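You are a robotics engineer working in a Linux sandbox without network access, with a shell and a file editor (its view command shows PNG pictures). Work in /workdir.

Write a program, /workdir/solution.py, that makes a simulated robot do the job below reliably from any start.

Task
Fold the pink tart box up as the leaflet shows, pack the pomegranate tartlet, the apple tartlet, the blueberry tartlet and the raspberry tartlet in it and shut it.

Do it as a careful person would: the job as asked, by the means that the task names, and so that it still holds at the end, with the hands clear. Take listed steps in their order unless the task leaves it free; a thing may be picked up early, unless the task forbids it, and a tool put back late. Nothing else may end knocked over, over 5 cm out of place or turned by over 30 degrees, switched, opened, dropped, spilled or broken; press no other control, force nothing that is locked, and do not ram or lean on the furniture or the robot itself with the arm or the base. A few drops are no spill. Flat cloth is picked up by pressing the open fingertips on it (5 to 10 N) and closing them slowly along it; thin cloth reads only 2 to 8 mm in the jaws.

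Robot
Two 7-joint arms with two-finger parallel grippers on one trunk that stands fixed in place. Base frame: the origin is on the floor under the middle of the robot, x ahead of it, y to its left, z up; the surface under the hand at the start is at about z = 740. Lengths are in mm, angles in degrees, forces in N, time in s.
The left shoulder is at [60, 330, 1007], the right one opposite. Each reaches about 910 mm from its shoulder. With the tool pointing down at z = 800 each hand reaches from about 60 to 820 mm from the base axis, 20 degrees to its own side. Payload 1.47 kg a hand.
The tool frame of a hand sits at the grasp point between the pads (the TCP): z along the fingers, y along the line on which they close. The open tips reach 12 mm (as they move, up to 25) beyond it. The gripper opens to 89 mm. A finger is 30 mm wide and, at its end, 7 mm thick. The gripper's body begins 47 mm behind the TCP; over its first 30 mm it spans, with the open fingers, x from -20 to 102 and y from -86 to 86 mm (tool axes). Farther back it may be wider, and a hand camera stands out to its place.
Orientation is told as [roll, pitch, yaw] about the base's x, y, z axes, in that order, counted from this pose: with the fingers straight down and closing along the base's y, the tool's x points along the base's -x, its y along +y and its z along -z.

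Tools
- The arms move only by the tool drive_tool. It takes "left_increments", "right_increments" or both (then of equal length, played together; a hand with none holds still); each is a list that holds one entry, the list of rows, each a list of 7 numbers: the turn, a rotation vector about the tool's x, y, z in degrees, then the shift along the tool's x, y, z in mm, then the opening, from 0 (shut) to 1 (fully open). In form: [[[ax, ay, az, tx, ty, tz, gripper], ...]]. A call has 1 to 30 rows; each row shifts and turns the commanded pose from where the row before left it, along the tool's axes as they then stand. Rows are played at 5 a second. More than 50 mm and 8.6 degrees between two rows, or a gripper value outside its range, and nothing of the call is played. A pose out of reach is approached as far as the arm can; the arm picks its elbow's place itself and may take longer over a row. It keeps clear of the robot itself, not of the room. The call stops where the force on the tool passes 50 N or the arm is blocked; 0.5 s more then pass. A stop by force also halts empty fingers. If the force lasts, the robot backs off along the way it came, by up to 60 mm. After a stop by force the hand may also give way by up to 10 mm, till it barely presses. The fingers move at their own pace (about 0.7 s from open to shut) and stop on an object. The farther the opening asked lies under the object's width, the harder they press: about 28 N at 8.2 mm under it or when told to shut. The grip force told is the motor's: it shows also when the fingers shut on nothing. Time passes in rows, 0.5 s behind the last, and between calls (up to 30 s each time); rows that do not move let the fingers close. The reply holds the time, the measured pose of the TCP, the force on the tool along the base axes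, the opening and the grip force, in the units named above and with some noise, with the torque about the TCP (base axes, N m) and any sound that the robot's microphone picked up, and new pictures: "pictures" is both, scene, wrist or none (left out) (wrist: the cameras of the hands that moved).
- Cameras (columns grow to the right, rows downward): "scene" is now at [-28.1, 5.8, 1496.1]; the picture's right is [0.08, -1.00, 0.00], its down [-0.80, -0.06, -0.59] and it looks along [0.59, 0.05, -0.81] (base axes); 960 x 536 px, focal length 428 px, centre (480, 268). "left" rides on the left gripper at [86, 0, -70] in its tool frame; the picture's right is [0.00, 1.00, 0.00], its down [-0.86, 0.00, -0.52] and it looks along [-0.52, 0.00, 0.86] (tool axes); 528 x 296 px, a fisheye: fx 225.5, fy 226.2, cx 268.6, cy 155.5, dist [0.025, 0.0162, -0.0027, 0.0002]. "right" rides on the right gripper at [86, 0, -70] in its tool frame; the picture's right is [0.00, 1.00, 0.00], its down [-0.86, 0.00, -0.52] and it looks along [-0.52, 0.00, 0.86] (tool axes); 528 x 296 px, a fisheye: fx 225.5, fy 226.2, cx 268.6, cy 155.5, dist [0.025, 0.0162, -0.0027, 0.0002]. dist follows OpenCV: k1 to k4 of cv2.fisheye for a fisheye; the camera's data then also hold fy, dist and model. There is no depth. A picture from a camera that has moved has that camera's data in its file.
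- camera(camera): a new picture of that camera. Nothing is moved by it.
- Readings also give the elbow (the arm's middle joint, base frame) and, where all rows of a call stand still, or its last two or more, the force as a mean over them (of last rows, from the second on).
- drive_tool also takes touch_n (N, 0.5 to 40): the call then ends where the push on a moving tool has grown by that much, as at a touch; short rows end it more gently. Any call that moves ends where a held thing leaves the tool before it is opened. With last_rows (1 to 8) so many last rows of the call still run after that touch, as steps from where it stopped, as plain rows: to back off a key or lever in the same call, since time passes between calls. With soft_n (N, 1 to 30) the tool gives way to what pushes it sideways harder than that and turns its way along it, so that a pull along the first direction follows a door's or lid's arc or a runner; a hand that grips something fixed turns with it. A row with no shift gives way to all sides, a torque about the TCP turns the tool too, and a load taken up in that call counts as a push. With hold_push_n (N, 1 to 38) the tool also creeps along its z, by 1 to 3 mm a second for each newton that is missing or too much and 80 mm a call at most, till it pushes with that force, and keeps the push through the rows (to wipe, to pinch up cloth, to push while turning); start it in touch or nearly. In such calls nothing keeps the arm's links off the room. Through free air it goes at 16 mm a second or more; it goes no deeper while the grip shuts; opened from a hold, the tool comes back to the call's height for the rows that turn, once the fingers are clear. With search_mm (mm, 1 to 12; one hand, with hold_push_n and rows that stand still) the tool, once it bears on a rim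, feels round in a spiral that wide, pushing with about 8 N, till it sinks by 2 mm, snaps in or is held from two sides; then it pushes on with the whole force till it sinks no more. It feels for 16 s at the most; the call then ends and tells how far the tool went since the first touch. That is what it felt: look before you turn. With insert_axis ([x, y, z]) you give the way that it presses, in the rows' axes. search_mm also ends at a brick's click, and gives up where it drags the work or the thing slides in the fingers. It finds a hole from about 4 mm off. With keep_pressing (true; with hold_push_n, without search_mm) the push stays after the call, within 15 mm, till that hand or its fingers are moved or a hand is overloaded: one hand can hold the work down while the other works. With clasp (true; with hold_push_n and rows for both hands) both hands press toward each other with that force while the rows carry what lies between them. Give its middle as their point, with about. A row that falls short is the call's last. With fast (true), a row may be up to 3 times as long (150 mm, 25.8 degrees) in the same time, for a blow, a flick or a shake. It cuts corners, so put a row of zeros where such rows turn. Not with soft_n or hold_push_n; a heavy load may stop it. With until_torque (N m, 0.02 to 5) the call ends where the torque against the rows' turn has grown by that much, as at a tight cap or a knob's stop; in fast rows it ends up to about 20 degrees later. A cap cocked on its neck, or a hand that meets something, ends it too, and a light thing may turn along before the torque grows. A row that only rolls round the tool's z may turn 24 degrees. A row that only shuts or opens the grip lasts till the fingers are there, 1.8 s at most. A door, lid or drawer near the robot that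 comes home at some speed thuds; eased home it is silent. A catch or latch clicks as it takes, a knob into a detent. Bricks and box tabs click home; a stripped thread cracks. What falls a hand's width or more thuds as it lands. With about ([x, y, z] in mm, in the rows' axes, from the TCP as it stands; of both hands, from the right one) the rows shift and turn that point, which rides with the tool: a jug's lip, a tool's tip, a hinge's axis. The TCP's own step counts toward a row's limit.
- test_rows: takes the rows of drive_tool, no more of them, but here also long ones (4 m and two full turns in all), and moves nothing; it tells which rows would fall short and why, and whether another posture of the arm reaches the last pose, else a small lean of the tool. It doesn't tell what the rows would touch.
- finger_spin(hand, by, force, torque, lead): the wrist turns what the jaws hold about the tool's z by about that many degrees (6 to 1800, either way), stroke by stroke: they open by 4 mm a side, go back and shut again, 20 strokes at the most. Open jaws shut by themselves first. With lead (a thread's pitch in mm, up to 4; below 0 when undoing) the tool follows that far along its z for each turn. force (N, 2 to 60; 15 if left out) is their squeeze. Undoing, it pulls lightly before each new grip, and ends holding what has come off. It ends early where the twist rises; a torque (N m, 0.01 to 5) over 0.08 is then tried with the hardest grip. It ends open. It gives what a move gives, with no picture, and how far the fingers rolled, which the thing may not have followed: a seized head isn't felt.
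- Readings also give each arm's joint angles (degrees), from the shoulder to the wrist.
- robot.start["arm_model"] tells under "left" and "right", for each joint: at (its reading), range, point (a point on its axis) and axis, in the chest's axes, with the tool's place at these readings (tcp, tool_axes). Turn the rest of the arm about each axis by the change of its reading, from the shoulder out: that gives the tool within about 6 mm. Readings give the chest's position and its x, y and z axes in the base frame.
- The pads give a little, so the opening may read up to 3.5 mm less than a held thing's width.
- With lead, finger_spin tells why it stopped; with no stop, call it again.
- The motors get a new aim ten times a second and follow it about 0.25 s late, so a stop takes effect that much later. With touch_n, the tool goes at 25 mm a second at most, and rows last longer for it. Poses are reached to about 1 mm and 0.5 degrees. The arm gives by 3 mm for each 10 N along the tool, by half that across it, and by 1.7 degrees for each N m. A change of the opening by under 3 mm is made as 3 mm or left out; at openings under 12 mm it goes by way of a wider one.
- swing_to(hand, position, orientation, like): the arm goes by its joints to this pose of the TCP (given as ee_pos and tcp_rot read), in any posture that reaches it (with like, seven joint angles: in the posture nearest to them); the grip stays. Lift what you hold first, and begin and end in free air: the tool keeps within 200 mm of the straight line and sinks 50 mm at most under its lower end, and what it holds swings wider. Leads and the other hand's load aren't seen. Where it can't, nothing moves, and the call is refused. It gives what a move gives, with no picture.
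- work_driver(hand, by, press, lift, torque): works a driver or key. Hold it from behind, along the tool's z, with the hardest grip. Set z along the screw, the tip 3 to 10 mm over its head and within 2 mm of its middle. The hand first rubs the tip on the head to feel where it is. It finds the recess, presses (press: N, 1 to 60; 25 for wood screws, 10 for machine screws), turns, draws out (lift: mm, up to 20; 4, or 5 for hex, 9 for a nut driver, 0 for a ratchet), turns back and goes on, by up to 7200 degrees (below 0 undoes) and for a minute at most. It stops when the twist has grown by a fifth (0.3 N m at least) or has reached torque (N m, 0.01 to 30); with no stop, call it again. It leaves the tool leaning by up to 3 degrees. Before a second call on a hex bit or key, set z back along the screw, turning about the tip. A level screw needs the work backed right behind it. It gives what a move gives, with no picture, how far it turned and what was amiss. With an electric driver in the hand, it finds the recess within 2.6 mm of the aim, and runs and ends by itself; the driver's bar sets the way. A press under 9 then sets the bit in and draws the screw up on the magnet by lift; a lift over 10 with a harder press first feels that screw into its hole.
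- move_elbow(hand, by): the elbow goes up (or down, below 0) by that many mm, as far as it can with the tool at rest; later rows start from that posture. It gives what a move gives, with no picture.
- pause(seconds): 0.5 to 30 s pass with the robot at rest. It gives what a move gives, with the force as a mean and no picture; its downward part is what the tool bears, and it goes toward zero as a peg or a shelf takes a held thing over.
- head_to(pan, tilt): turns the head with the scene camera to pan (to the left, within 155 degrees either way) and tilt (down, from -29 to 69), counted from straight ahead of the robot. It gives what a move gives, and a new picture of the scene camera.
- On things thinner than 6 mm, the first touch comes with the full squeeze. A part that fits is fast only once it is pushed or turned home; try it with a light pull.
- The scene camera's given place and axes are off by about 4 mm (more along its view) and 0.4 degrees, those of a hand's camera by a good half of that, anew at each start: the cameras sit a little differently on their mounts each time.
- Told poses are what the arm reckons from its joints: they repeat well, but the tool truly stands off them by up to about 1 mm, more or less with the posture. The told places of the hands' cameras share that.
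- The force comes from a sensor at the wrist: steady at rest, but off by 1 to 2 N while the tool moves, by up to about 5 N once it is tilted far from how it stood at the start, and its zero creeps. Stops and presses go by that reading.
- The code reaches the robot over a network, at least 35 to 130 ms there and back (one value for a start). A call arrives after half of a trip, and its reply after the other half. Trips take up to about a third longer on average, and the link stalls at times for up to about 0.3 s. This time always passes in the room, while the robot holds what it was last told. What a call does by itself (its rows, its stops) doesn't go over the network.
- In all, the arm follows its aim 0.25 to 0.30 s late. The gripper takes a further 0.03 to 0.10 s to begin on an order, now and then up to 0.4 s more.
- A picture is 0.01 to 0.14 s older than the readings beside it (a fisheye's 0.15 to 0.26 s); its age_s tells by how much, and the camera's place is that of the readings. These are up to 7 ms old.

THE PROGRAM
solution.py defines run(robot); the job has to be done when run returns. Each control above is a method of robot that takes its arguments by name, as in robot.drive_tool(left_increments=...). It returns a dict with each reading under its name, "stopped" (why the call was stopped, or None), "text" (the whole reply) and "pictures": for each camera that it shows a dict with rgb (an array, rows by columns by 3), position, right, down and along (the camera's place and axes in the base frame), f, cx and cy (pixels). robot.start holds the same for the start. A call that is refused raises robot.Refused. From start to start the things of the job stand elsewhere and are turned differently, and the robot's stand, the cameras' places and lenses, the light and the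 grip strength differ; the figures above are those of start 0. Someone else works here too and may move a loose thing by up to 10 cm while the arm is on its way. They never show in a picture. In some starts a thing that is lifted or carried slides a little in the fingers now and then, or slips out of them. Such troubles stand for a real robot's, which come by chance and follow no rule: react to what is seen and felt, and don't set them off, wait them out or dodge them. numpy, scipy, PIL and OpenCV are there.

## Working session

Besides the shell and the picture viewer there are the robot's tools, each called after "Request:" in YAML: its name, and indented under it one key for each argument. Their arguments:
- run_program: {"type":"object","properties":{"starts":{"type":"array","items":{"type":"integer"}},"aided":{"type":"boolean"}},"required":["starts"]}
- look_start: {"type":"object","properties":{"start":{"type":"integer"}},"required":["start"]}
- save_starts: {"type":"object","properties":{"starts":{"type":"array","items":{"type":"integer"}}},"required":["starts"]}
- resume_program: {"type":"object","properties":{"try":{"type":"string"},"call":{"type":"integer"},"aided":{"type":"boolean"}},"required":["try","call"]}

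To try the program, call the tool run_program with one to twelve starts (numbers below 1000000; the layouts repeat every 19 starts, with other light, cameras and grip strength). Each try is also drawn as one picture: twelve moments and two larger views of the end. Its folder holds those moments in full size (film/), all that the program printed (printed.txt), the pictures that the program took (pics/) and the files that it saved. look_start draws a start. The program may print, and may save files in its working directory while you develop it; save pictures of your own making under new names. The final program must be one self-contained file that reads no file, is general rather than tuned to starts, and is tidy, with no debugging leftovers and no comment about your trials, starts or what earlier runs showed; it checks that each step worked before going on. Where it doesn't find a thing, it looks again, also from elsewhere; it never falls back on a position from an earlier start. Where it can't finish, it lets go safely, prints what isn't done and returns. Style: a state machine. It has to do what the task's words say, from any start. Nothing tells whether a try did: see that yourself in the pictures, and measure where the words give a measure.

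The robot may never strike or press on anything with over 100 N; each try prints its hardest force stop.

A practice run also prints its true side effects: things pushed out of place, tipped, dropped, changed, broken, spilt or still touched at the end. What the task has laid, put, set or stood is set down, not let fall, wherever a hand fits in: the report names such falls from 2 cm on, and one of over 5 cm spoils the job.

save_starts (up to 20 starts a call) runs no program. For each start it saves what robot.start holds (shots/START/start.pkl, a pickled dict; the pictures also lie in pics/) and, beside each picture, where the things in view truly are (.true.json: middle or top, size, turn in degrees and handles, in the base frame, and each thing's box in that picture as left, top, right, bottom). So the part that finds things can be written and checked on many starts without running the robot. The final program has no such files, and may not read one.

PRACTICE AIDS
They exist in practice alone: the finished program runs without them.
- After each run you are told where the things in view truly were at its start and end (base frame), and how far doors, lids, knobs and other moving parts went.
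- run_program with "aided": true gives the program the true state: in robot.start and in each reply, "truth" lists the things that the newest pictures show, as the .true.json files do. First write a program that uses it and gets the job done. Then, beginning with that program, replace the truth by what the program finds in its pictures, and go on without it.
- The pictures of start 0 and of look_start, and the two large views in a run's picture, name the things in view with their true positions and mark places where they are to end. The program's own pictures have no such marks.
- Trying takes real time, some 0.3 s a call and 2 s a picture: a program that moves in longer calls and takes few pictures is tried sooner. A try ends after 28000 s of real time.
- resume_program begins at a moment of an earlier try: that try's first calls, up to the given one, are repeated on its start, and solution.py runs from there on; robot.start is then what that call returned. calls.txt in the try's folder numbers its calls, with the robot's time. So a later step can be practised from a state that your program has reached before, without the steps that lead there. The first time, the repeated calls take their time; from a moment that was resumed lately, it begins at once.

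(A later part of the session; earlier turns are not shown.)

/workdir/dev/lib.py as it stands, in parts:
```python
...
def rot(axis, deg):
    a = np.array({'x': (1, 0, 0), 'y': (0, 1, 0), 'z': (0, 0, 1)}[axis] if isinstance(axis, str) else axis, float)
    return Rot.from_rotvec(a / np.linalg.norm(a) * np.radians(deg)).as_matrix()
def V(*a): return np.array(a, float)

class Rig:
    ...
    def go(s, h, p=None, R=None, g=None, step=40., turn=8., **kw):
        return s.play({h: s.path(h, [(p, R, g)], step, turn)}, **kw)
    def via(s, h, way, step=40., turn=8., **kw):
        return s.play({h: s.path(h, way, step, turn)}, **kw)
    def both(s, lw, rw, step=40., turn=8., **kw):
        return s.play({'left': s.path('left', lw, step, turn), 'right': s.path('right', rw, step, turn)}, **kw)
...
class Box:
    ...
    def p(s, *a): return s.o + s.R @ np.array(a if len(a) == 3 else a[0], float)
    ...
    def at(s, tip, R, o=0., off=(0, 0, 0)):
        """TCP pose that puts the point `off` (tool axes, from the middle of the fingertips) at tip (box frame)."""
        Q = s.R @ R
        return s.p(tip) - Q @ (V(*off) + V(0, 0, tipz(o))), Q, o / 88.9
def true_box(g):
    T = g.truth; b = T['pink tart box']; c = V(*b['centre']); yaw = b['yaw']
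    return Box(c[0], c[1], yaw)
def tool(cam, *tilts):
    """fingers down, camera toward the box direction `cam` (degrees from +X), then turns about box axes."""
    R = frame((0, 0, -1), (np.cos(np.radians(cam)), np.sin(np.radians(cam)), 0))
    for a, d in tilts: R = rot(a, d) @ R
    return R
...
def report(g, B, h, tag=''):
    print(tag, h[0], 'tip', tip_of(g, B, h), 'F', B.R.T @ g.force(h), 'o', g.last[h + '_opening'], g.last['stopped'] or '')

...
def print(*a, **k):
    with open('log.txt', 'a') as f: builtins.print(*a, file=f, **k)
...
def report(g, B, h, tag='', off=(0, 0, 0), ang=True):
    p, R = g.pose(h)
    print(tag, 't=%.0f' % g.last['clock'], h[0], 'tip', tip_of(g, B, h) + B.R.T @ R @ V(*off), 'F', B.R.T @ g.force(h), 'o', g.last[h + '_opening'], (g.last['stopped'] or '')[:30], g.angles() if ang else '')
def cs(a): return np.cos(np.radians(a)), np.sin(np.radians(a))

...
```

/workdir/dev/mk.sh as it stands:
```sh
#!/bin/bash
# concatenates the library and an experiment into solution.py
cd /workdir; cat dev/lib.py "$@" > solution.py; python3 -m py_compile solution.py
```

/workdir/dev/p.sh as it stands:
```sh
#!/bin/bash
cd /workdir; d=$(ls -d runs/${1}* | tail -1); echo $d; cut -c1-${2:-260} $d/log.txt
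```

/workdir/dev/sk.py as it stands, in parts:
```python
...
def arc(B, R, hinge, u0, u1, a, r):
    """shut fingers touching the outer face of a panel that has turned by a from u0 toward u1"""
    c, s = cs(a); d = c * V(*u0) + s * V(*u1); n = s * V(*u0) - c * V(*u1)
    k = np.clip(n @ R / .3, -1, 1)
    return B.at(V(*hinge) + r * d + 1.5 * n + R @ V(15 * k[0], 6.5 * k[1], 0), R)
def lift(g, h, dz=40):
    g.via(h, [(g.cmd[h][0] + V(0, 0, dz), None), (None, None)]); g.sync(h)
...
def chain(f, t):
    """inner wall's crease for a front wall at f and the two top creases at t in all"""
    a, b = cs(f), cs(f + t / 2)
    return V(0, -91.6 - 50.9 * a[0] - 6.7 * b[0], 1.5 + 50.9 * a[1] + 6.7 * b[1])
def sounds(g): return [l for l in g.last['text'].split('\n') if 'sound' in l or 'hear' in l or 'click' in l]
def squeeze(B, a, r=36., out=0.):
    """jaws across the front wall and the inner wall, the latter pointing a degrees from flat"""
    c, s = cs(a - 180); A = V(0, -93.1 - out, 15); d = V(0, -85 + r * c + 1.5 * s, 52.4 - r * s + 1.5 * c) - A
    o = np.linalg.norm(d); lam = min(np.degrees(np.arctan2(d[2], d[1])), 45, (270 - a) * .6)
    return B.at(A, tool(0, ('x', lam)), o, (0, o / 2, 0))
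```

Request:
resume_program:
  try: "016_start0"
  call: 65
  aided: true

```text
start 0: the program ran to its end; ended at 215 s after 10 calls; force stops 1, the hardest at 50 N; side effects: tart box is still touched; tart box front is still touched; tart box roll is still touched; tart box inner is still touched; picture: runs/017_start0/film.png
truly, at the start (base frame, mm): pink tart box middle [473.0, -86.0, 741.0], turned -3.0 degrees; pomegranate tartlet middle [685.0, 151.0, 761.0], turned -86.0 degrees; pink tart box inside top [473.0, -84.0, 743.0], turned -3.0 degrees; apple tartlet middle [692.0, 59.0, 761.0], turned -46.0 degrees; blueberry tartlet middle [699.0, -32.0, 761.0], turned -6.0 degrees; raspberry tartlet middle [706.0, -124.0, 761.0], turned 34.0 degrees; pink tart box left lid wing middle [383.0, 152.0, 741.0], turned to 0.0 degrees (shut 90.0, open 0.0); pink tart box lid middle [485.0, 143.0, 741.0], turned to 0.0 degrees (shut 90.0, open 0.0); pink tart box lid flap middle [491.0, 251.0, 741.0], turned to 0.0 degrees (shut 90.0, open 0.0); pink tart box back wall middle [479.0, 31.0, 741.0], turned to -0.0 degrees (shut 90.0, open 0.0); pink tart box left back ear middle [367.0, 37.0, 741.0], turned to 0.0 degrees (shut 90.0, open 0.0); lolly stick middle [570.0, 360.0, 795.0], turned -90.0 degrees; pink tart box front wall middle [466.0, -203.0, 741.0], turned to -0.0 degrees (shut 90.0, open 0.0); pink tart box wall top middle [465.0, -232.0, 741.0], turned to -0.0 degrees (shut 90.0, open 0.0); pink tart box left front ear middle [354.0, -197.0, 741.0], turned to -0.0 degrees (shut 90.0, open 0.0); pink tart box right lid wing middle [587.0, 141.0, 741.0], turned to 0.0 degrees (shut 90.0, open 0.0)
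truly, at the end (base frame, mm): pink tart box middle [464.0, -258.0, 743.0], turned -5.0 degrees; pink tart box inside top [464.0, -256.0, 744.0], turned -5.0 degrees; pink tart box inner wall middle [457.0, -342.0, 794.0], turned to 110.8 degrees (shut 90.0, open 0.0); pink tart box front wall middle [456.0, -358.0, 768.0], turned to 70.3 degrees (shut 90.0, open 0.0); pink tart box wall top middle [455.0, -366.0, 796.0], turned to 9.4 degrees (shut 90.0, open 0.0); pink tart box back wall middle [473.0, -141.0, 741.0], turned to 0.8 degrees (shut 90.0, open 0.0); pink tart box right front ear middle [513.0, -350.0, 769.0], turned to 90.2 degrees (shut 90.0, open 0.0); pink tart box left front ear middle [400.0, -341.0, 769.0], turned to 90.1 degrees (shut 90.0, open 0.0); pink tart box left back ear middle [413.0, -166.0, 767.0], turned to 92.2 degrees (shut 90.0, open 0.0); pink tart box left side middle [378.0, -251.0, 768.0], turned to 90.2 degrees (shut 90.0, open 0.0); pink tart box right back ear middle [571.0, -152.0, 767.0], turned to -26.7 degrees (shut 90.0, open 0.0); pink tart box right side middle [550.0, -265.0, 768.0], turned to 91.5 degrees (shut 90.0, open 0.0); pink tart box lid middle [482.0, -30.0, 741.0], turned to -0.0 degrees (shut 90.0, open 0.0); pink tart box left lid wing middle [381.0, -18.0, 742.0], turned to 0.0 degrees (shut 90.0, open 0.0); pink tart box right lid wing middle [584.0, -34.0, 742.0], turned to 0.0 degrees (shut 90.0, open 0.0); pink tart box lid flap middle [491.0, 77.0, 741.0], turned to 0.0 degrees (shut 90.0, open 0.0)
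truly, parts that move: pink tart box left lid wing turns from 90 (shut) to 0 (open) degrees: 0 at the start, 0 to 0 on the way, 0 at the end; pink tart box lid turns from 90 (shut) to 0 (open) degrees: 0 at the start, 0 to 0 on the way, -0 at the end; pink tart box lid flap turns from 90 (shut) to 0 (open) degrees: 0 at the start, 0 to 0 on the way, 0 at the end; pink tart box back wall turns from 90 (shut) to 0 (open) degrees: -0 at the start, -0 to 0.9 on the way, 0.8 at the end; pink tart box left back ear turns from 90 (shut) to 0 (open) degrees: 0 at the start, -17.5 to 92.4 on the way, 92.2 at the end; pink tart box front wall turns from 90 (shut) to 0 (open) degrees: -0 at the start, -0 to 90.7 on the way, 70.3 at the end; pink tart box wall top turns from 90 (shut) to 0 (open) degrees: -0 at the start, -0 to 93.1 on the way, 9.4 at the end; pink tart box left front ear turns from 90 (shut) to 0 (open) degrees: -0 at the start, -17.5 to 162.6 on the way, 90.1 at the end
```

```bash
cd /workdir; dev/p.sh;  python3 dev/sheet.py right -s=-9: -c 3 -w 528
```

```text
runs/017_start0
deeper t=197 r tip [ -0.5 -53.5  28.6] F [1.5 2.1 2.1] o 0.0  front=88 inner=41 Lbe=92 Lfe=90 L=89 Rbe=-27 Rfe=90 R=92 top=93 | [464.0, -257.0, 741.0] -4.0 0
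free t=201 r tip [  -1.4 -149.8  104.5] F [ 0.9 -0.4 -1.1] o 88.9  front=50 inner=20 Lbe=92 Lfe=89 L=85 Rbe=-27 Rfe=90 R=92 top=49 | [464.0, -257.0, 741.0] -4.0 0
entered t=202 r tip [ -0.9 -87.5  42.1] F [ 1.1 -0.4 -1. ] o 88.9  front=50 inner=20 Lbe=92 Lfe=89 L=85 Rbe=-27 Rfe=90 R=92 top=49 | [464.0, -257.0, 741.0] -4.0 0
front up t=204 r tip [ -0.6 -65.5  45.7] F [ 1.3 -5.4 -0.5] o 88.9  front=70 inner=20 Lbe=92 Lfe=89 L=85 Rbe=-27 Rfe=90 R=92 top=49 | [464.0, -257.0, 741.0] -4.0 0
squeeze 180 t=206 r tip [ -0.7 -76.5  32.3] F [ 3.3 -7.2 -0.9] o 61.6  front=58 inner=26 Lbe=92 Lfe=89 L=85 Rbe=-27 Rfe=90 R=92 top=65 | [464.0, -257.0, 741.0] -4.0 0
[] 7.6
squeeze 225 t=208 r tip [ -1.  -75.9  20.8] F [ 2.5  1.4 -0.4] o 55.4  front=64 inner=42 Lbe=92 Lfe=89 L=85 Rbe=-27 Rfe=90 R=92 top=66 | [464.0, -257.0, 741.0] -5.0 0
[] 23.4
squeeze 255 t=210 r tip [ -1.2 -82.9  15.4] F [ 2.8  4.  -0.3] o 49.9  front=66 inner=88 Lbe=92 Lfe=88 L=90 Rbe=-27 Rfe=90 R=92 top=33 | [464.0, -257.0, 742.0] -5.0 0
[] 22.8
squeeze 270 t=211 r tip [ -1.2 -86.3  14.9] F [ 1.8  5.2 -0.1] o 51.1  back=1 front=69 inner=109 Lbe=92 Lfe=89 L=90 Rbe=-27 Rfe=90 R=92 top=11 | [464.0, -258.0, 743.0] -5.0 1
[] 25.8
pinch t=213 r tip [ -1.1 -86.4  14.8] F [ 2.3  5.2 -0.1] o 51.1  back=1 front=70 inner=110 Lbe=92 Lfe=89 L=90 Rbe=-27 Rfe=90 R=92 top=11 | [464.0, -258.0, 743.0] -5.0 1
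[] 25.8
released t=215 r tip [ -1.  -86.2  14.9] F [ 2.   5.5 -0.2] o 50.3  back=1 front=70 inner=111 Lbe=92 Lfe=90 L=90 Rbe=-27 Rfe=90 R=92 top=9 | [464.0, -258.0, 743.0] -5.0 1
[]
runs/017_start0 ['091_right', '092_right', '093_right', '094_right', '095_right', '096_right', '097_right', '099_right', '100_right']
```

View /workdir/v/a.png

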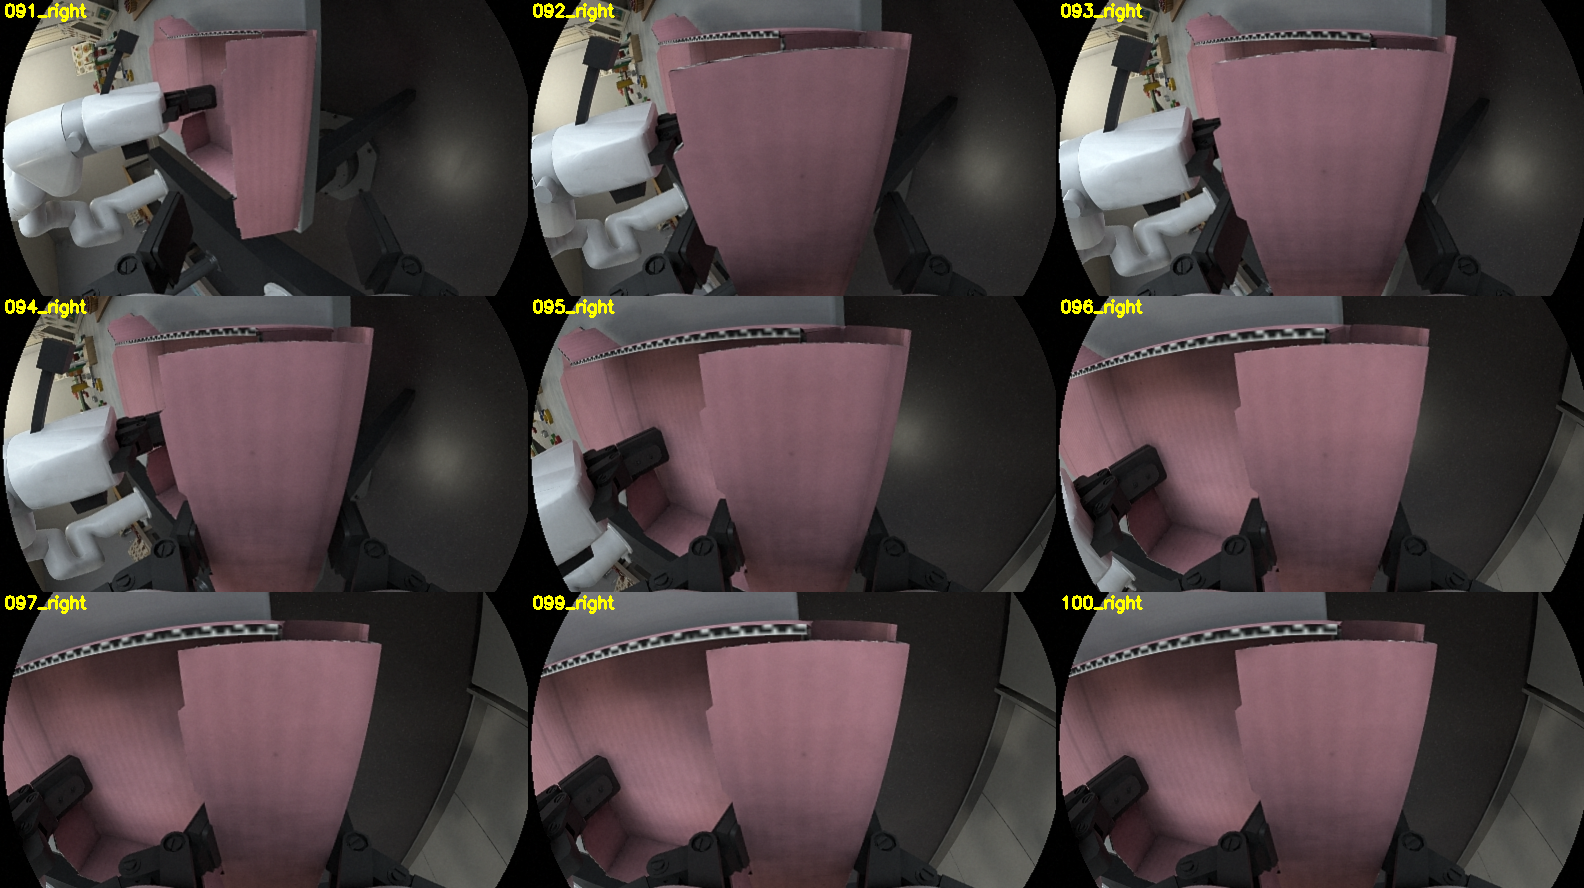

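```bash
cd /workdir
python3 - <<'E'
s=open('dev/sk.py').read()
s=s[:s.index('def squeeze(')]+'''def squeeze(B, a, r=36., over=3.):
    """jaws across the front wall and the inner wall, the latter pointing a degrees from flat"""
    c, s = cs(a - 180); tip = V(0, -85 + r * c + 1.5 * s, 52.4 - r * s + 1.5 * c)
    lam = np.interp(a, (150, 180, 210, 270), (40, 25, 3, 0)); o = (tip[1] + 93.1) / cs(lam)[0]
    return B.at(tip + V(0, over, 0), tool(0, ('x', lam)), o, (0, -o / 2, 0))
'''
open('dev/sk.py','w').write(s)
E
cat > dev/e10.py <<'E'
def run(robot):
    g = Rig(robot); B = Box(464, -257, -4); h = 'right'
    RH = tool(0, ('x', -15)); RP = tool(0, ('x', 15))
    lean = lambda a: tool(0, ('x', np.interp(a, (70, 190), (45, 0))))
    F = lambda f, t, r=36: arc(B, lean(f + t), chain(f, t), (0, -1, 0), (0, 0, 1), f + t, r)
    g.via(h, [F(90, 140)] * 8, pictures='wrist'); report(g, B, h, 'deeper')
    RA = tool(0, ('x', 42)); A = lambda y, z: B.at((0, y, z), RA, 88.9, (0, 44.45, 0))
    g.via(h, [F(90, 100), F(90, 70), F(90, 40), B.at((0, -100, 115), RA), B.at((0, -150, 115), RA), A(-180, 75), A(-150, 30), A(-130, 20), A(-130, 20)], pictures='wrist'); report(g, B, h, 'entered')
    g.via(h, [A(-91.6 - 40 * cs(f)[0], 40 * cs(f)[1]) for f in (45, 60, 75, 85, 93, 93)], pictures='wrist'); report(g, B, h, 'front up')
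    for way in ((150, 165, 180), (195, 210, 225), (235, 245, 255), (262, 270)):
        g.via(h, [squeeze(B, a) for a in way for _ in range(2)], pictures='wrist'); report(g, B, h, f'squeeze {way[-1]}'); print(sounds(g), g.last['right_finger_force'])
    g.via(h, [B.at((0, -88.3, 15), tool(0), 3)] * 4, pictures='wrist'); report(g, B, h, 'pinch'); print(sounds(g), g.last['right_finger_force'])
    g.via(h, [B.at((0, -88.3, 15), tool(0), 30)] * 6, pictures='both'); report(g, B, h, 'released'); print(g.last['text'])
E
dev/mk.sh dev/sk.py dev/e10.py
```

```text
(no output)
```

Request:
resume_program:
  try: "016_start0"
  call: 65
  aided: true

```text
start 0: the program ran to its end; ended at 214 s after 9 calls; force stops 0; side effects: tart box is still touched; tart box inner is still touched; picture: runs/018_start0/film.png
truly, at the start (base frame, mm): pink tart box middle [473.0, -86.0, 741.0], turned -3.0 degrees; pomegranate tartlet middle [685.0, 151.0, 761.0], turned -86.0 degrees; pink tart box inside top [473.0, -84.0, 743.0], turned -3.0 degrees; apple tartlet middle [692.0, 59.0, 761.0], turned -46.0 degrees; blueberry tartlet middle [699.0, -32.0, 761.0], turned -6.0 degrees; raspberry tartlet middle [706.0, -124.0, 761.0], turned 34.0 degrees; pink tart box left lid wing middle [383.0, 152.0, 741.0], turned to 0.0 degrees (shut 90.0, open 0.0); pink tart box lid middle [485.0, 143.0, 741.0], turned to 0.0 degrees (shut 90.0, open 0.0); pink tart box lid flap middle [491.0, 251.0, 741.0], turned to 0.0 degrees (shut 90.0, open 0.0); pink tart box back wall middle [479.0, 31.0, 741.0], turned to -0.0 degrees (shut 90.0, open 0.0); pink tart box left back ear middle [367.0, 37.0, 741.0], turned to 0.0 degrees (shut 90.0, open 0.0); lolly stick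 middle [570.0, 360.0, 795.0], turned -90.0 degrees; pink tart box front wall middle [466.0, -203.0, 741.0], turned to -0.0 degrees (shut 90.0, open 0.0); pink tart box wall top middle [465.0, -232.0, 741.0], turned to -0.0 degrees (shut 90.0, open 0.0); pink tart box left front ear middle [354.0, -197.0, 741.0], turned to -0.0 degrees (shut 90.0, open 0.0); pink tart box right lid wing middle [587.0, 141.0, 741.0], turned to 0.0 degrees (shut 90.0, open 0.0)
truly, at the end (base frame, mm): pink tart box middle [464.0, -257.0, 741.0], turned -4.0 degrees; pink tart box inside top [465.0, -255.0, 743.0], turned -4.0 degrees; pink tart box wall top middle [458.0, -346.0, 792.0], turned to 96.7 degrees (shut 90.0, open 0.0); pink tart box front wall middle [457.0, -349.0, 767.0], turned to 88.8 degrees (shut 90.0, open 0.0); pink tart box inner wall middle [459.0, -333.0, 768.0], turned to 62.7 degrees (shut 90.0, open 0.0); pink tart box back wall middle [473.0, -140.0, 741.0], turned to 0.0 degrees (shut 90.0, open 0.0); pink tart box right front ear middle [514.0, -350.0, 766.0], turned to 89.6 degrees (shut 90.0, open 0.0); pink tart box left front ear middle [401.0, -341.0, 767.0], turned to 89.6 degrees (shut 90.0, open 0.0); pink tart box left back ear middle [413.0, -166.0, 767.0], turned to 92.2 degrees (shut 90.0, open 0.0); pink tart box left side middle [378.0, -250.0, 767.0], turned to 90.0 degrees (shut 90.0, open 0.0); pink tart box right back ear middle [572.0, -151.0, 767.0], turned to -26.7 degrees (shut 90.0, open 0.0); pink tart box right side middle [550.0, -264.0, 767.0], turned to 91.3 degrees (shut 90.0, open 0.0); pink tart box lid middle [482.0, -28.0, 741.0], turned to -0.0 degrees (shut 90.0, open 0.0); pink tart box left lid wing middle [381.0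, -17.0, 742.0], turned to 0.0 degrees (shut 90.0, open 0.0); pink tart box right lid wing middle [584.0, -33.0, 742.0], turned to 0.0 degrees (shut 90.0, open 0.0); pink tart box lid flap middle [490.0, 79.0, 742.0], turned to 0.0 degrees (shut 90.0, open 0.0)
truly, parts that move: pink tart box left lid wing turns from 90 (shut) to 0 (open) degrees: 0 at the start, 0 to 0 on the way, 0 at the end; pink tart box lid turns from 90 (shut) to 0 (open) degrees: 0 at the start, 0 to 0 on the way, -0 at the end; pink tart box lid flap turns from 90 (shut) to 0 (open) degrees: 0 at the start, 0 to 0 on the way, 0 at the end; pink tart box back wall turns from 90 (shut) to 0 (open) degrees: -0 at the start, -0 to -0 on the way, 0 at the end; pink tart box left back ear turns from 90 (shut) to 0 (open) degrees: 0 at the start, 0 to 92.2 on the way, 92.2 at the end; pink tart box front wall turns from 90 (shut) to 0 (open) degrees: -0 at the start, -0 to 90.6 on the way, 88.8 at the end; pink tart box wall top turns from 90 (shut) to 0 (open) degrees: -0 at the start, -0 to 97.8 on the way, 96.7 at the end; pink tart box left front ear turns from 90 (shut) to 0 (open) degrees: -0 at the start, -0 to 95.6 on the way, 89.6 at the end
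```

```bash
cd /workdir; dev/p.sh | head -40;  python3 dev/sheet.py right -s=-9: -c 3 -w 528
```

```text
runs/018_start0
deeper t=197 r tip [ -0.5 -53.5  28.6] F [1.5 2.1 2.1] o 0.0  front=88 inner=41 Lbe=92 Lfe=90 L=89 Rbe=-27 Rfe=90 R=92 top=93 | [464.0, -257.0, 741.0] -4.0 0
entered t=201 r tip [ -1.1 -97.6  47.6] F [ 0.9 -0.5 -0.9] o 88.9  front=50 inner=20 Lbe=92 Lfe=89 L=85 Rbe=-27 Rfe=90 R=92 top=49 | [464.0, -257.0, 741.0] -4.0 0
front up t=203 r tip [ -1.3 -58.7  68.6] F [ 1.5 -4.5 -1.7] o 88.9  front=90 inner=20 Lbe=92 Lfe=93 L=85 Rbe=-27 Rfe=90 R=92 top=49 | [464.0, -257.0, 741.0] -4.0 0
squeeze 180 t=204 r tip [ -0.9 -69.9  43.7] F [ 1.1 -3.4  2.2] o 49.1  front=90 inner=25 Lbe=92 Lfe=96 L=86 Rbe=-27 Rfe=92 R=91 top=67 | [464.0, -257.0, 741.0] -4.0 0
[] 1.5
squeeze 225 t=207 r tip [ -0.5 -75.3  29.4] F [-0.7 -5.8  7.3] o 35.1  front=91 inner=39 Lbe=92 Lfe=93 L=89 Rbe=-27 Rfe=94 R=91 top=91 | [464.0, -257.0, 741.0] -4.0 0
[] 3.7
squeeze 255 t=209 r tip [  0.3 -82.3  22.7] F [-3.  -4.7 13.5] o 21.4  front=90 inner=59 Lbe=92 Lfe=92 L=90 Rbe=-27 Rfe=92 R=91 top=98 | [464.0, -257.0, 741.0] -4.0 0
[] 8.4
squeeze 270 t=210 r tip [  0.3 -83.   22.9] F [-3.6  0.9 15.3] o 20.7  front=90 inner=61 Lbe=92 Lfe=90 L=90 Rbe=-27 Rfe=91 R=91 top=97 | [464.0, -257.0, 741.0] -4.0 0
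[] 26.0
pinch t=212 r tip [  0.3 -83.7  22.9] F [-6.2  4.4 20.2] o 19.9  front=89 inner=63 Lbe=92 Lfe=90 L=90 Rbe=-27 Rfe=90 R=91 top=97 | [464.0, -257.0, 741.0] -4.0 0
[] 24.4
released t=214 r tip [ -0.3 -86.2  15.2] F [0.6 2.4 4. ] o 30.4  front=89 inner=63 Lbe=92 Lfe=90 L=90 Rbe=-27 Rfe=90 R=91 top=97 | [464.0, -257.0, 741.0] -4.0 0
clock: 214.4
left_ee_pos: [468.4, -189.3, 767.1]
left_tcp_rot: [16.4, 0.7, 175.9]
left_ft_force: [-1.5, 1.9, 26.9]
left_mean force: [-1.59, 2.08, 26.76]
left_still pressing with: 25
left_moment: [0.0, 0.24, -0.06]
left_opening: 0.0
left_finger_force: 21.4
left_joint angles: [34.1, 45.6, 18.5, 92.0, -2.6, 32.2, 43.7]
left_elbow: [253.0, 179.2, 1175.9]
right_ee_pos: [457.7, -343.1, 779.8]
right_tcp_rot: [-0.4, 0.0, 176.1]
right_ft_force: [0.8, 2.3, 4.0]
right_mean force: [0.71, 2.35, 4.0]
right_moment: [0.18, 0.09, -0.02]
right_opening: 30.4
right_finger_force: 1.5
right_joint angles: [11.0, 7.8, -12.6, 143.9, 4.4, 28.6, -1.5]
right_elbow: [150.9, -323.9, 1290.1]
right joints allow a turn about the tool's z of: [180.0, -180.0]
chest position: [-0.5, 0.1, 1007.0]
chest axes: [[1.0, 0.0, 0.0005], [0.0, 1.0, -0.0003], [-0.0005, 0.0003, 1.0]]
head pan, tilt: [4.6, 53.8]
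stops so far: 1, the hardest at 50 N
runs/018_start0 ['090_right', '091_right', '092_right', '093_right', '095_right', '096_right', '097_right', '098_right', '099_right']
```

View /workdir/v/a.png

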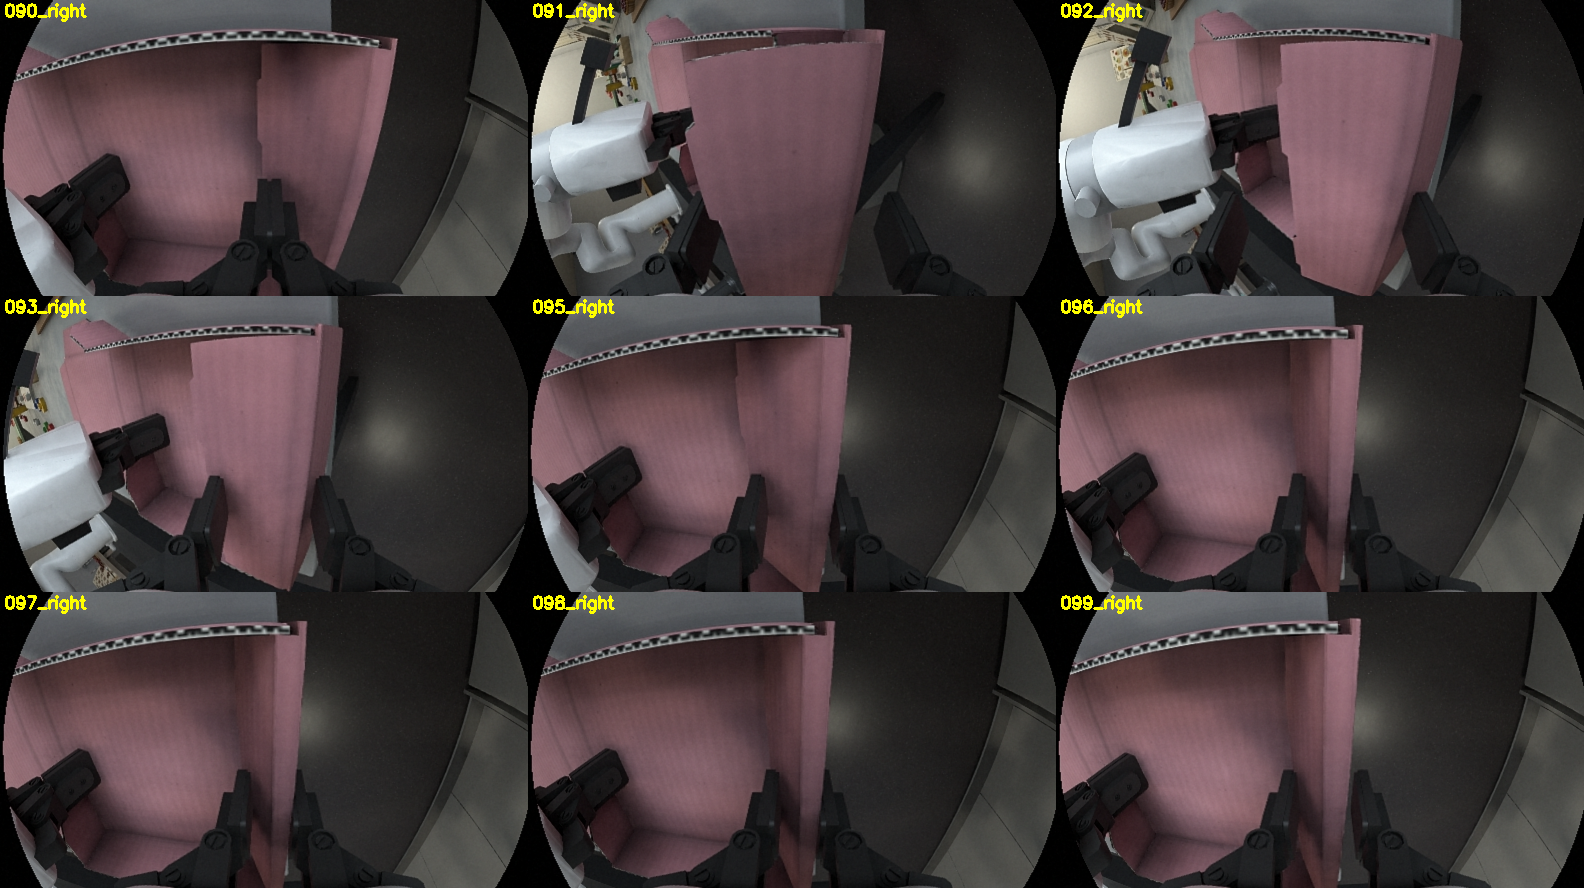

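```bash
cd /workdir; tail -1 runs/018_start0/calls.txt
cat >> dev/sk.py <<'E'
def pitched(B, a, y=-93.):
    """box frame tipped by a about its front bottom edge"""
    C = Box(0, 0, B.yaw); C.R = B.R @ rot('x', a); C.o = B.p(0, y, 0) - C.R @ V(0, y, 0); return C
E
cat > dev/e11.py <<'E'
def run(robot):
    g = Rig(robot); B = Box(464, -257, -4); h = 'right'
    RH = tool(0, ('x', -15)); RP = tool(0, ('x', 15)); RV = tool(0)
    for o, z in ((24, 14), (18, 17), (13, 20), (8, 22), (3, 22), (3, 16)):
        g.via(h, [B.at((0, -93.1 + max(o, 9.7) / 2, z), RV, o)] * 2, pictures='wrist'); report(g, B, h, f'pinch {o}'); print(sounds(g), g.last['right_finger_force'])
    g.via(h, [B.at((0, -88.3, 16), RV, 40)] * 6, pictures='wrist'); report(g, B, h, 'released'); print(sounds(g))
    if g.truth['pink tart box inner wall']['now'] < 75: return
    g.via(h, [B.at((0, -88.3, 20), RV, 2)] * 4); lift(g, 'left', 90)
    B = Box(450, -160, 0)
    g.both([B.at((0, 160, 90), RH)], [B.at((0, -88.3, 20), RV, 2)] * 2, step=25, pictures='wrist'); report(g, B, h, 'moved')
    B = true_box(g); h = 'left'; s = 1
    E = lambda e, r=40: arc(B, RH, (s * 87, 88.3, 12), (0, 1, 0), (-s, 0, 0), e, r)
    g.via(h, [B.at((s * 124, 70, 80), RH), B.at((s * 124, 70, 14), RH), (None, None), E(-20)] + [E(e) for e in range(0, 161, 20)] + [E(162)] * 12 + [E(e) for e in (130, 100, 75, 55)] + [B.at((s * 45, 120, 80), RH)] * 2, step=30, pictures='wrist'); report(g, B, h, 'ear')
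    RA = tool(0, ('x', -45))
    g.via(h, [B.at((0, 385, 80), RA), B.at((0, 385, 7), RA)])
    C = pitched(B, 9)
    g.via('right', [C.at((0, -88.3, 20), RV, 2)] * 3, turn=3, pictures='both'); report(g, B, 'right', 'pitched'); print(sounds(g), g.truth['pink tart box lid flap']['centre'])
    g.go(h, *B.at((0, 335, 7), RA), step=20)
    g.via('right', [B.at((0, -88.3, 19), RV, 2)] * 3, turn=3, pictures='both'); report(g, B, 'right', 'level')
    for way in (range(5, 46, 5), range(50, 91, 5)):
        g.via(h, [arc(B, tool(0, ('x', -np.interp(a, (0, 45, 90), (45, 45, 30)))), (0, 91.6, 1.5), (0, 1, 0), (0, 0, 1), a, np.interp(a, (0, 45, 90), (243, 225, 200))) for a in way] + [(None, None)], pictures='wrist'); report(g, B, h, 'lid')
    g.via(h, [arc(B, RA, (0, 91.6, 1.5), (0, 1, 0), (0, 0, 1), a, 230) for a in (80, 65, 50, 35, 25, 25, 25)], pictures='both'); report(g, B, h, 'free')
E
dev/mk.sh dev/sk.py dev/e11.py
```

```text
74 214.4 s drive_tool
```

Request:
resume_program:
  try: "018_start0"
  call: 74
  aided: true

```text
start 0: the program ran to its end; ended at 255 s after 19 calls; force stops 0; side effects: tart box front is still touched; tart box inner is still touched; picture: runs/019_start0/film.png
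truly, at the start (base frame, mm): pink tart box middle [473.0, -86.0, 741.0], turned -3.0 degrees; pomegranate tartlet middle [685.0, 151.0, 761.0], turned -86.0 degrees; pink tart box inside top [473.0, -84.0, 743.0], turned -3.0 degrees; apple tartlet middle [692.0, 59.0, 761.0], turned -46.0 degrees; blueberry tartlet middle [699.0, -32.0, 761.0], turned -6.0 degrees; raspberry tartlet middle [706.0, -124.0, 761.0], turned 34.0 degrees; pink tart box left lid wing middle [383.0, 152.0, 741.0], turned to 0.0 degrees (shut 90.0, open 0.0); pink tart box lid middle [485.0, 143.0, 741.0], turned to 0.0 degrees (shut 90.0, open 0.0); pink tart box lid flap middle [491.0, 251.0, 741.0], turned to 0.0 degrees (shut 90.0, open 0.0); pink tart box back wall middle [479.0, 31.0, 741.0], turned to -0.0 degrees (shut 90.0, open 0.0); pink tart box left back ear middle [367.0, 37.0, 741.0], turned to 0.0 degrees (shut 90.0, open 0.0); lolly stick middle [570.0, 360.0, 795.0], turned -90.0 degrees; pink tart box front wall middle [466.0, -203.0, 741.0], turned to -0.0 degrees (shut 90.0, open 0.0); pink tart box wall top middle [465.0, -232.0, 741.0], turned to -0.0 degrees (shut 90.0, open 0.0); pink tart box left front ear middle [354.0, -197.0, 741.0], turned to -0.0 degrees (shut 90.0, open 0.0); pink tart box right lid wing middle [587.0, 141.0, 741.0], turned to 0.0 degrees (shut 90.0, open 0.0)
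truly, at the end (base frame, mm): pink tart box middle [450.0, -164.0, 742.0], turned 0.0 degrees; pomegranate tartlet middle [685.0, 151.0, 761.0], turned -86.0 degrees; pink tart box inside top [450.0, -162.0, 743.0], turned 0.0 degrees; apple tartlet middle [692.0, 59.0, 761.0], turned -46.0 degrees; blueberry tartlet middle [699.0, -32.0, 761.0], turned -6.0 degrees; raspberry tartlet middle [706.0, -124.0, 761.0], turned 34.0 degrees; pink tart box wall top middle [450.0, -252.0, 793.0], turned to 77.8 degrees (shut 90.0, open 0.0); pink tart box inner wall middle [450.0, -249.0, 769.0], turned to 102.6 degrees (shut 90.0, open 0.0); pink tart box front wall middle [450.0, -256.0, 767.0], turned to 89.9 degrees (shut 90.0, open 0.0); pink tart box lid flap middle [449.0, 134.0, 870.0], turned to 1.4 degrees (shut 90.0, open 0.0); pink tart box right front ear middle [507.0, -252.0, 766.0], turned to 89.6 degrees (shut 90.0, open 0.0); pink tart box lid middle [450.0, 47.0, 807.0], turned to 17.9 degrees (shut 90.0, open 0.0); pink tart box right side middle [536.0, -164.0, 767.0], turned to 91.2 degrees (shut 90.0, open 0.0); pink tart box left side middle [363.0, -164.0, 767.0], turned to 88.7 degrees (shut 90.0, open 0.0); pink tart box left lid wing middle [348.0, 49.0, 809.0], turned to 0.0 degrees (shut 90.0, open 0.0); pink tart box right lid wing middle [551.0, 50.0, 809.0], turned to 0.0 degrees (shut 90.0, open 0.0)
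truly, parts that move: pink tart box left lid wing turns from 90 (shut) to 0 (open) degrees: 0 at the start, 0 to 0 on the way, 0 at the end; pink tart box lid turns from 90 (shut) to 0 (open) degrees: 0 at the start, -1.3 to 50.3 on the way, 17.9 at the end; pink tart box lid flap turns from 90 (shut) to 0 (open) degrees: 0 at the start, 0 to 2.3 on the way, 1.4 at the end; pink tart box back wall turns from 90 (shut) to 0 (open) degrees: -0 at the start, -0 to 0.8 on the way, 0 at the end; pink tart box left back ear turns from 90 (shut) to 0 (open) degrees: 0 at the start, 0 to 92.2 on the way, 92.2 at the end; pink tart box front wall turns from 90 (shut) to 0 (open) degrees: -0 at the start, -0 to 90.6 on the way, 89.9 at the end; pink tart box wall top turns from 90 (shut) to 0 (open) degrees: -0 at the start, -0 to 97.8 on the way, 77.8 at the end; pink tart box left front ear turns from 90 (shut) to 0 (open) degrees: -0 at the start, -0 to 95.6 on the way, 89.6 at the end
```

```bash
cd /workdir; dev/p.sh | head -40
```

```text
runs/019_start0
pinch 24 t=215 r tip [ -0.1 -82.4  13.6] F [0.8 1.4 2.5] o 25.0  front=89 inner=63 Lbe=92 Lfe=90 L=90 Rbe=-27 Rfe=90 R=91 top=97 | [464.0, -257.0, 741.0] -4.0 0
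[] 1.1
pinch 18 t=216 r tip [ -1.1 -83.3  13.8] F [ 3.   5.2 -0.1] o 22.2  front=89 inner=71 Lbe=92 Lfe=90 L=89 Rbe=-27 Rfe=90 R=91 top=91 | [464.0, -257.0, 741.0] -5.0 0
[] 11.6
pinch 13 t=218 r tip [ -1.8 -86.1  16.2] F [ 2.4  5.5 -4.1] o 18.3  back=1 front=89 inner=88 Lbe=92 Lfe=90 L=89 Rbe=-27 Rfe=90 R=91 top=80 | [464.0, -259.0, 743.0] -5.0 1
[] 16.5
pinch 8 t=220 r tip [ -1.8 -89.6  17.7] F [ 1.8  1.5 -4.5] o 10.9  back=1 front=90 inner=109 Lbe=92 Lfe=90 L=88 Rbe=-27 Rfe=90 R=91 top=70 | [464.0, -259.0, 743.0] -5.0 1
[] 8.0
pinch 3 t=221 r tip [ -1.6 -90.4  17.6] F [-0.9  1.  -5.7] o 9.8  back=1 front=90 inner=110 Lbe=92 Lfe=90 L=88 Rbe=-27 Rfe=90 R=91 top=71 | [464.0, -259.0, 743.0] -5.0 1
[] 17.9
pinch 3 t=222 r tip [ -1.1 -90.6  14.9] F [-4.2  1.2  0.7] o 9.8  front=90 inner=108 Lbe=92 Lfe=90 L=88 Rbe=-27 Rfe=90 R=91 top=72 | [464.0, -259.0, 741.0] -5.0 0
[] 17.3
released t=225 r tip [ -0.6 -91.2  14.2] F [ 0.1 -0.1  0. ] o 40.6  front=90 inner=103 Lbe=92 Lfe=90 L=89 Rbe=-27 Rfe=90 R=91 top=76 | [464.0, -259.0, 741.0] -5.0 0
[]
moved t=230 r tip [ -1.1 -90.9  17.1] F [ 0.1 -0.8  0. ] o 9.8  front=90 inner=103 Lbe=92 Lfe=90 L=89 Rbe=-27 Rfe=90 R=91 top=77 | [450.0, -162.0, 742.0] 0.0 0
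ear t=239 l tip [ 44.3 120.4  79.9] F [ 0.3 -0.5 -0.8] o 0.0  front=90 inner=103 Lbe=92 Lfe=90 L=89 Rbe=89 Rfe=90 R=91 top=77 | [450.0, -162.0, 742.0] 0.0 0
pitched t=244 r tip [ -0.5 -94.2  17.4] F [0.3 0.1 0. ] o 9.8  front=90 inner=104 Lbe=92 Lfe=90 L=89 lid=-1 Rbe=89 Rfe=90 R=91 top=77 | [450.0, -166.0, 755.0] 0.0 8
[] [452.0, 169.0, 788.0]
level t=246 r tip [ -0.7 -91.1  16.9] F [-0.2 -1.   2.7] o 9.8  front=90 inner=103 Lbe=92 Lfe=90 L=89 lid=5 Rbe=89 Rfe=90 R=91 top=77 | [450.0, -164.0, 742.0] 0.0 0
lid t=249 l tip [ -1.3 255.9 155. ] F [ 0.7  1.  -0.6] o 0.0  front=90 inner=103 Lbe=92 Lfe=90 L=89 lid=14 flap=2 Rbe=89 Rfe=90 R=91 top=77 | [450.0, -164.0, 743.0] 0.0 1
lid t=252 l tip [ -0.5  97.6 198.4] F [0.  0.5 1.1] o 0.0  front=90 inner=103 Lbe=92 Lfe=90 L=89 lid=50 flap=2 Rbe=89 Rfe=90 R=91 top=78 | [450.0, -164.0, 742.0] 0.0 0
free t=255 l tip [ -1.  304.8  93.1] F [ 1.   0.3 -0.3] o 0.0  front=90 inner=103 Lbe=92 Lfe=90 L=89 lid=18 flap=1 Rbe=89 Rfe=90 R=91 top=78 | [450.0, -164.0, 742.0] 0.0 0
```

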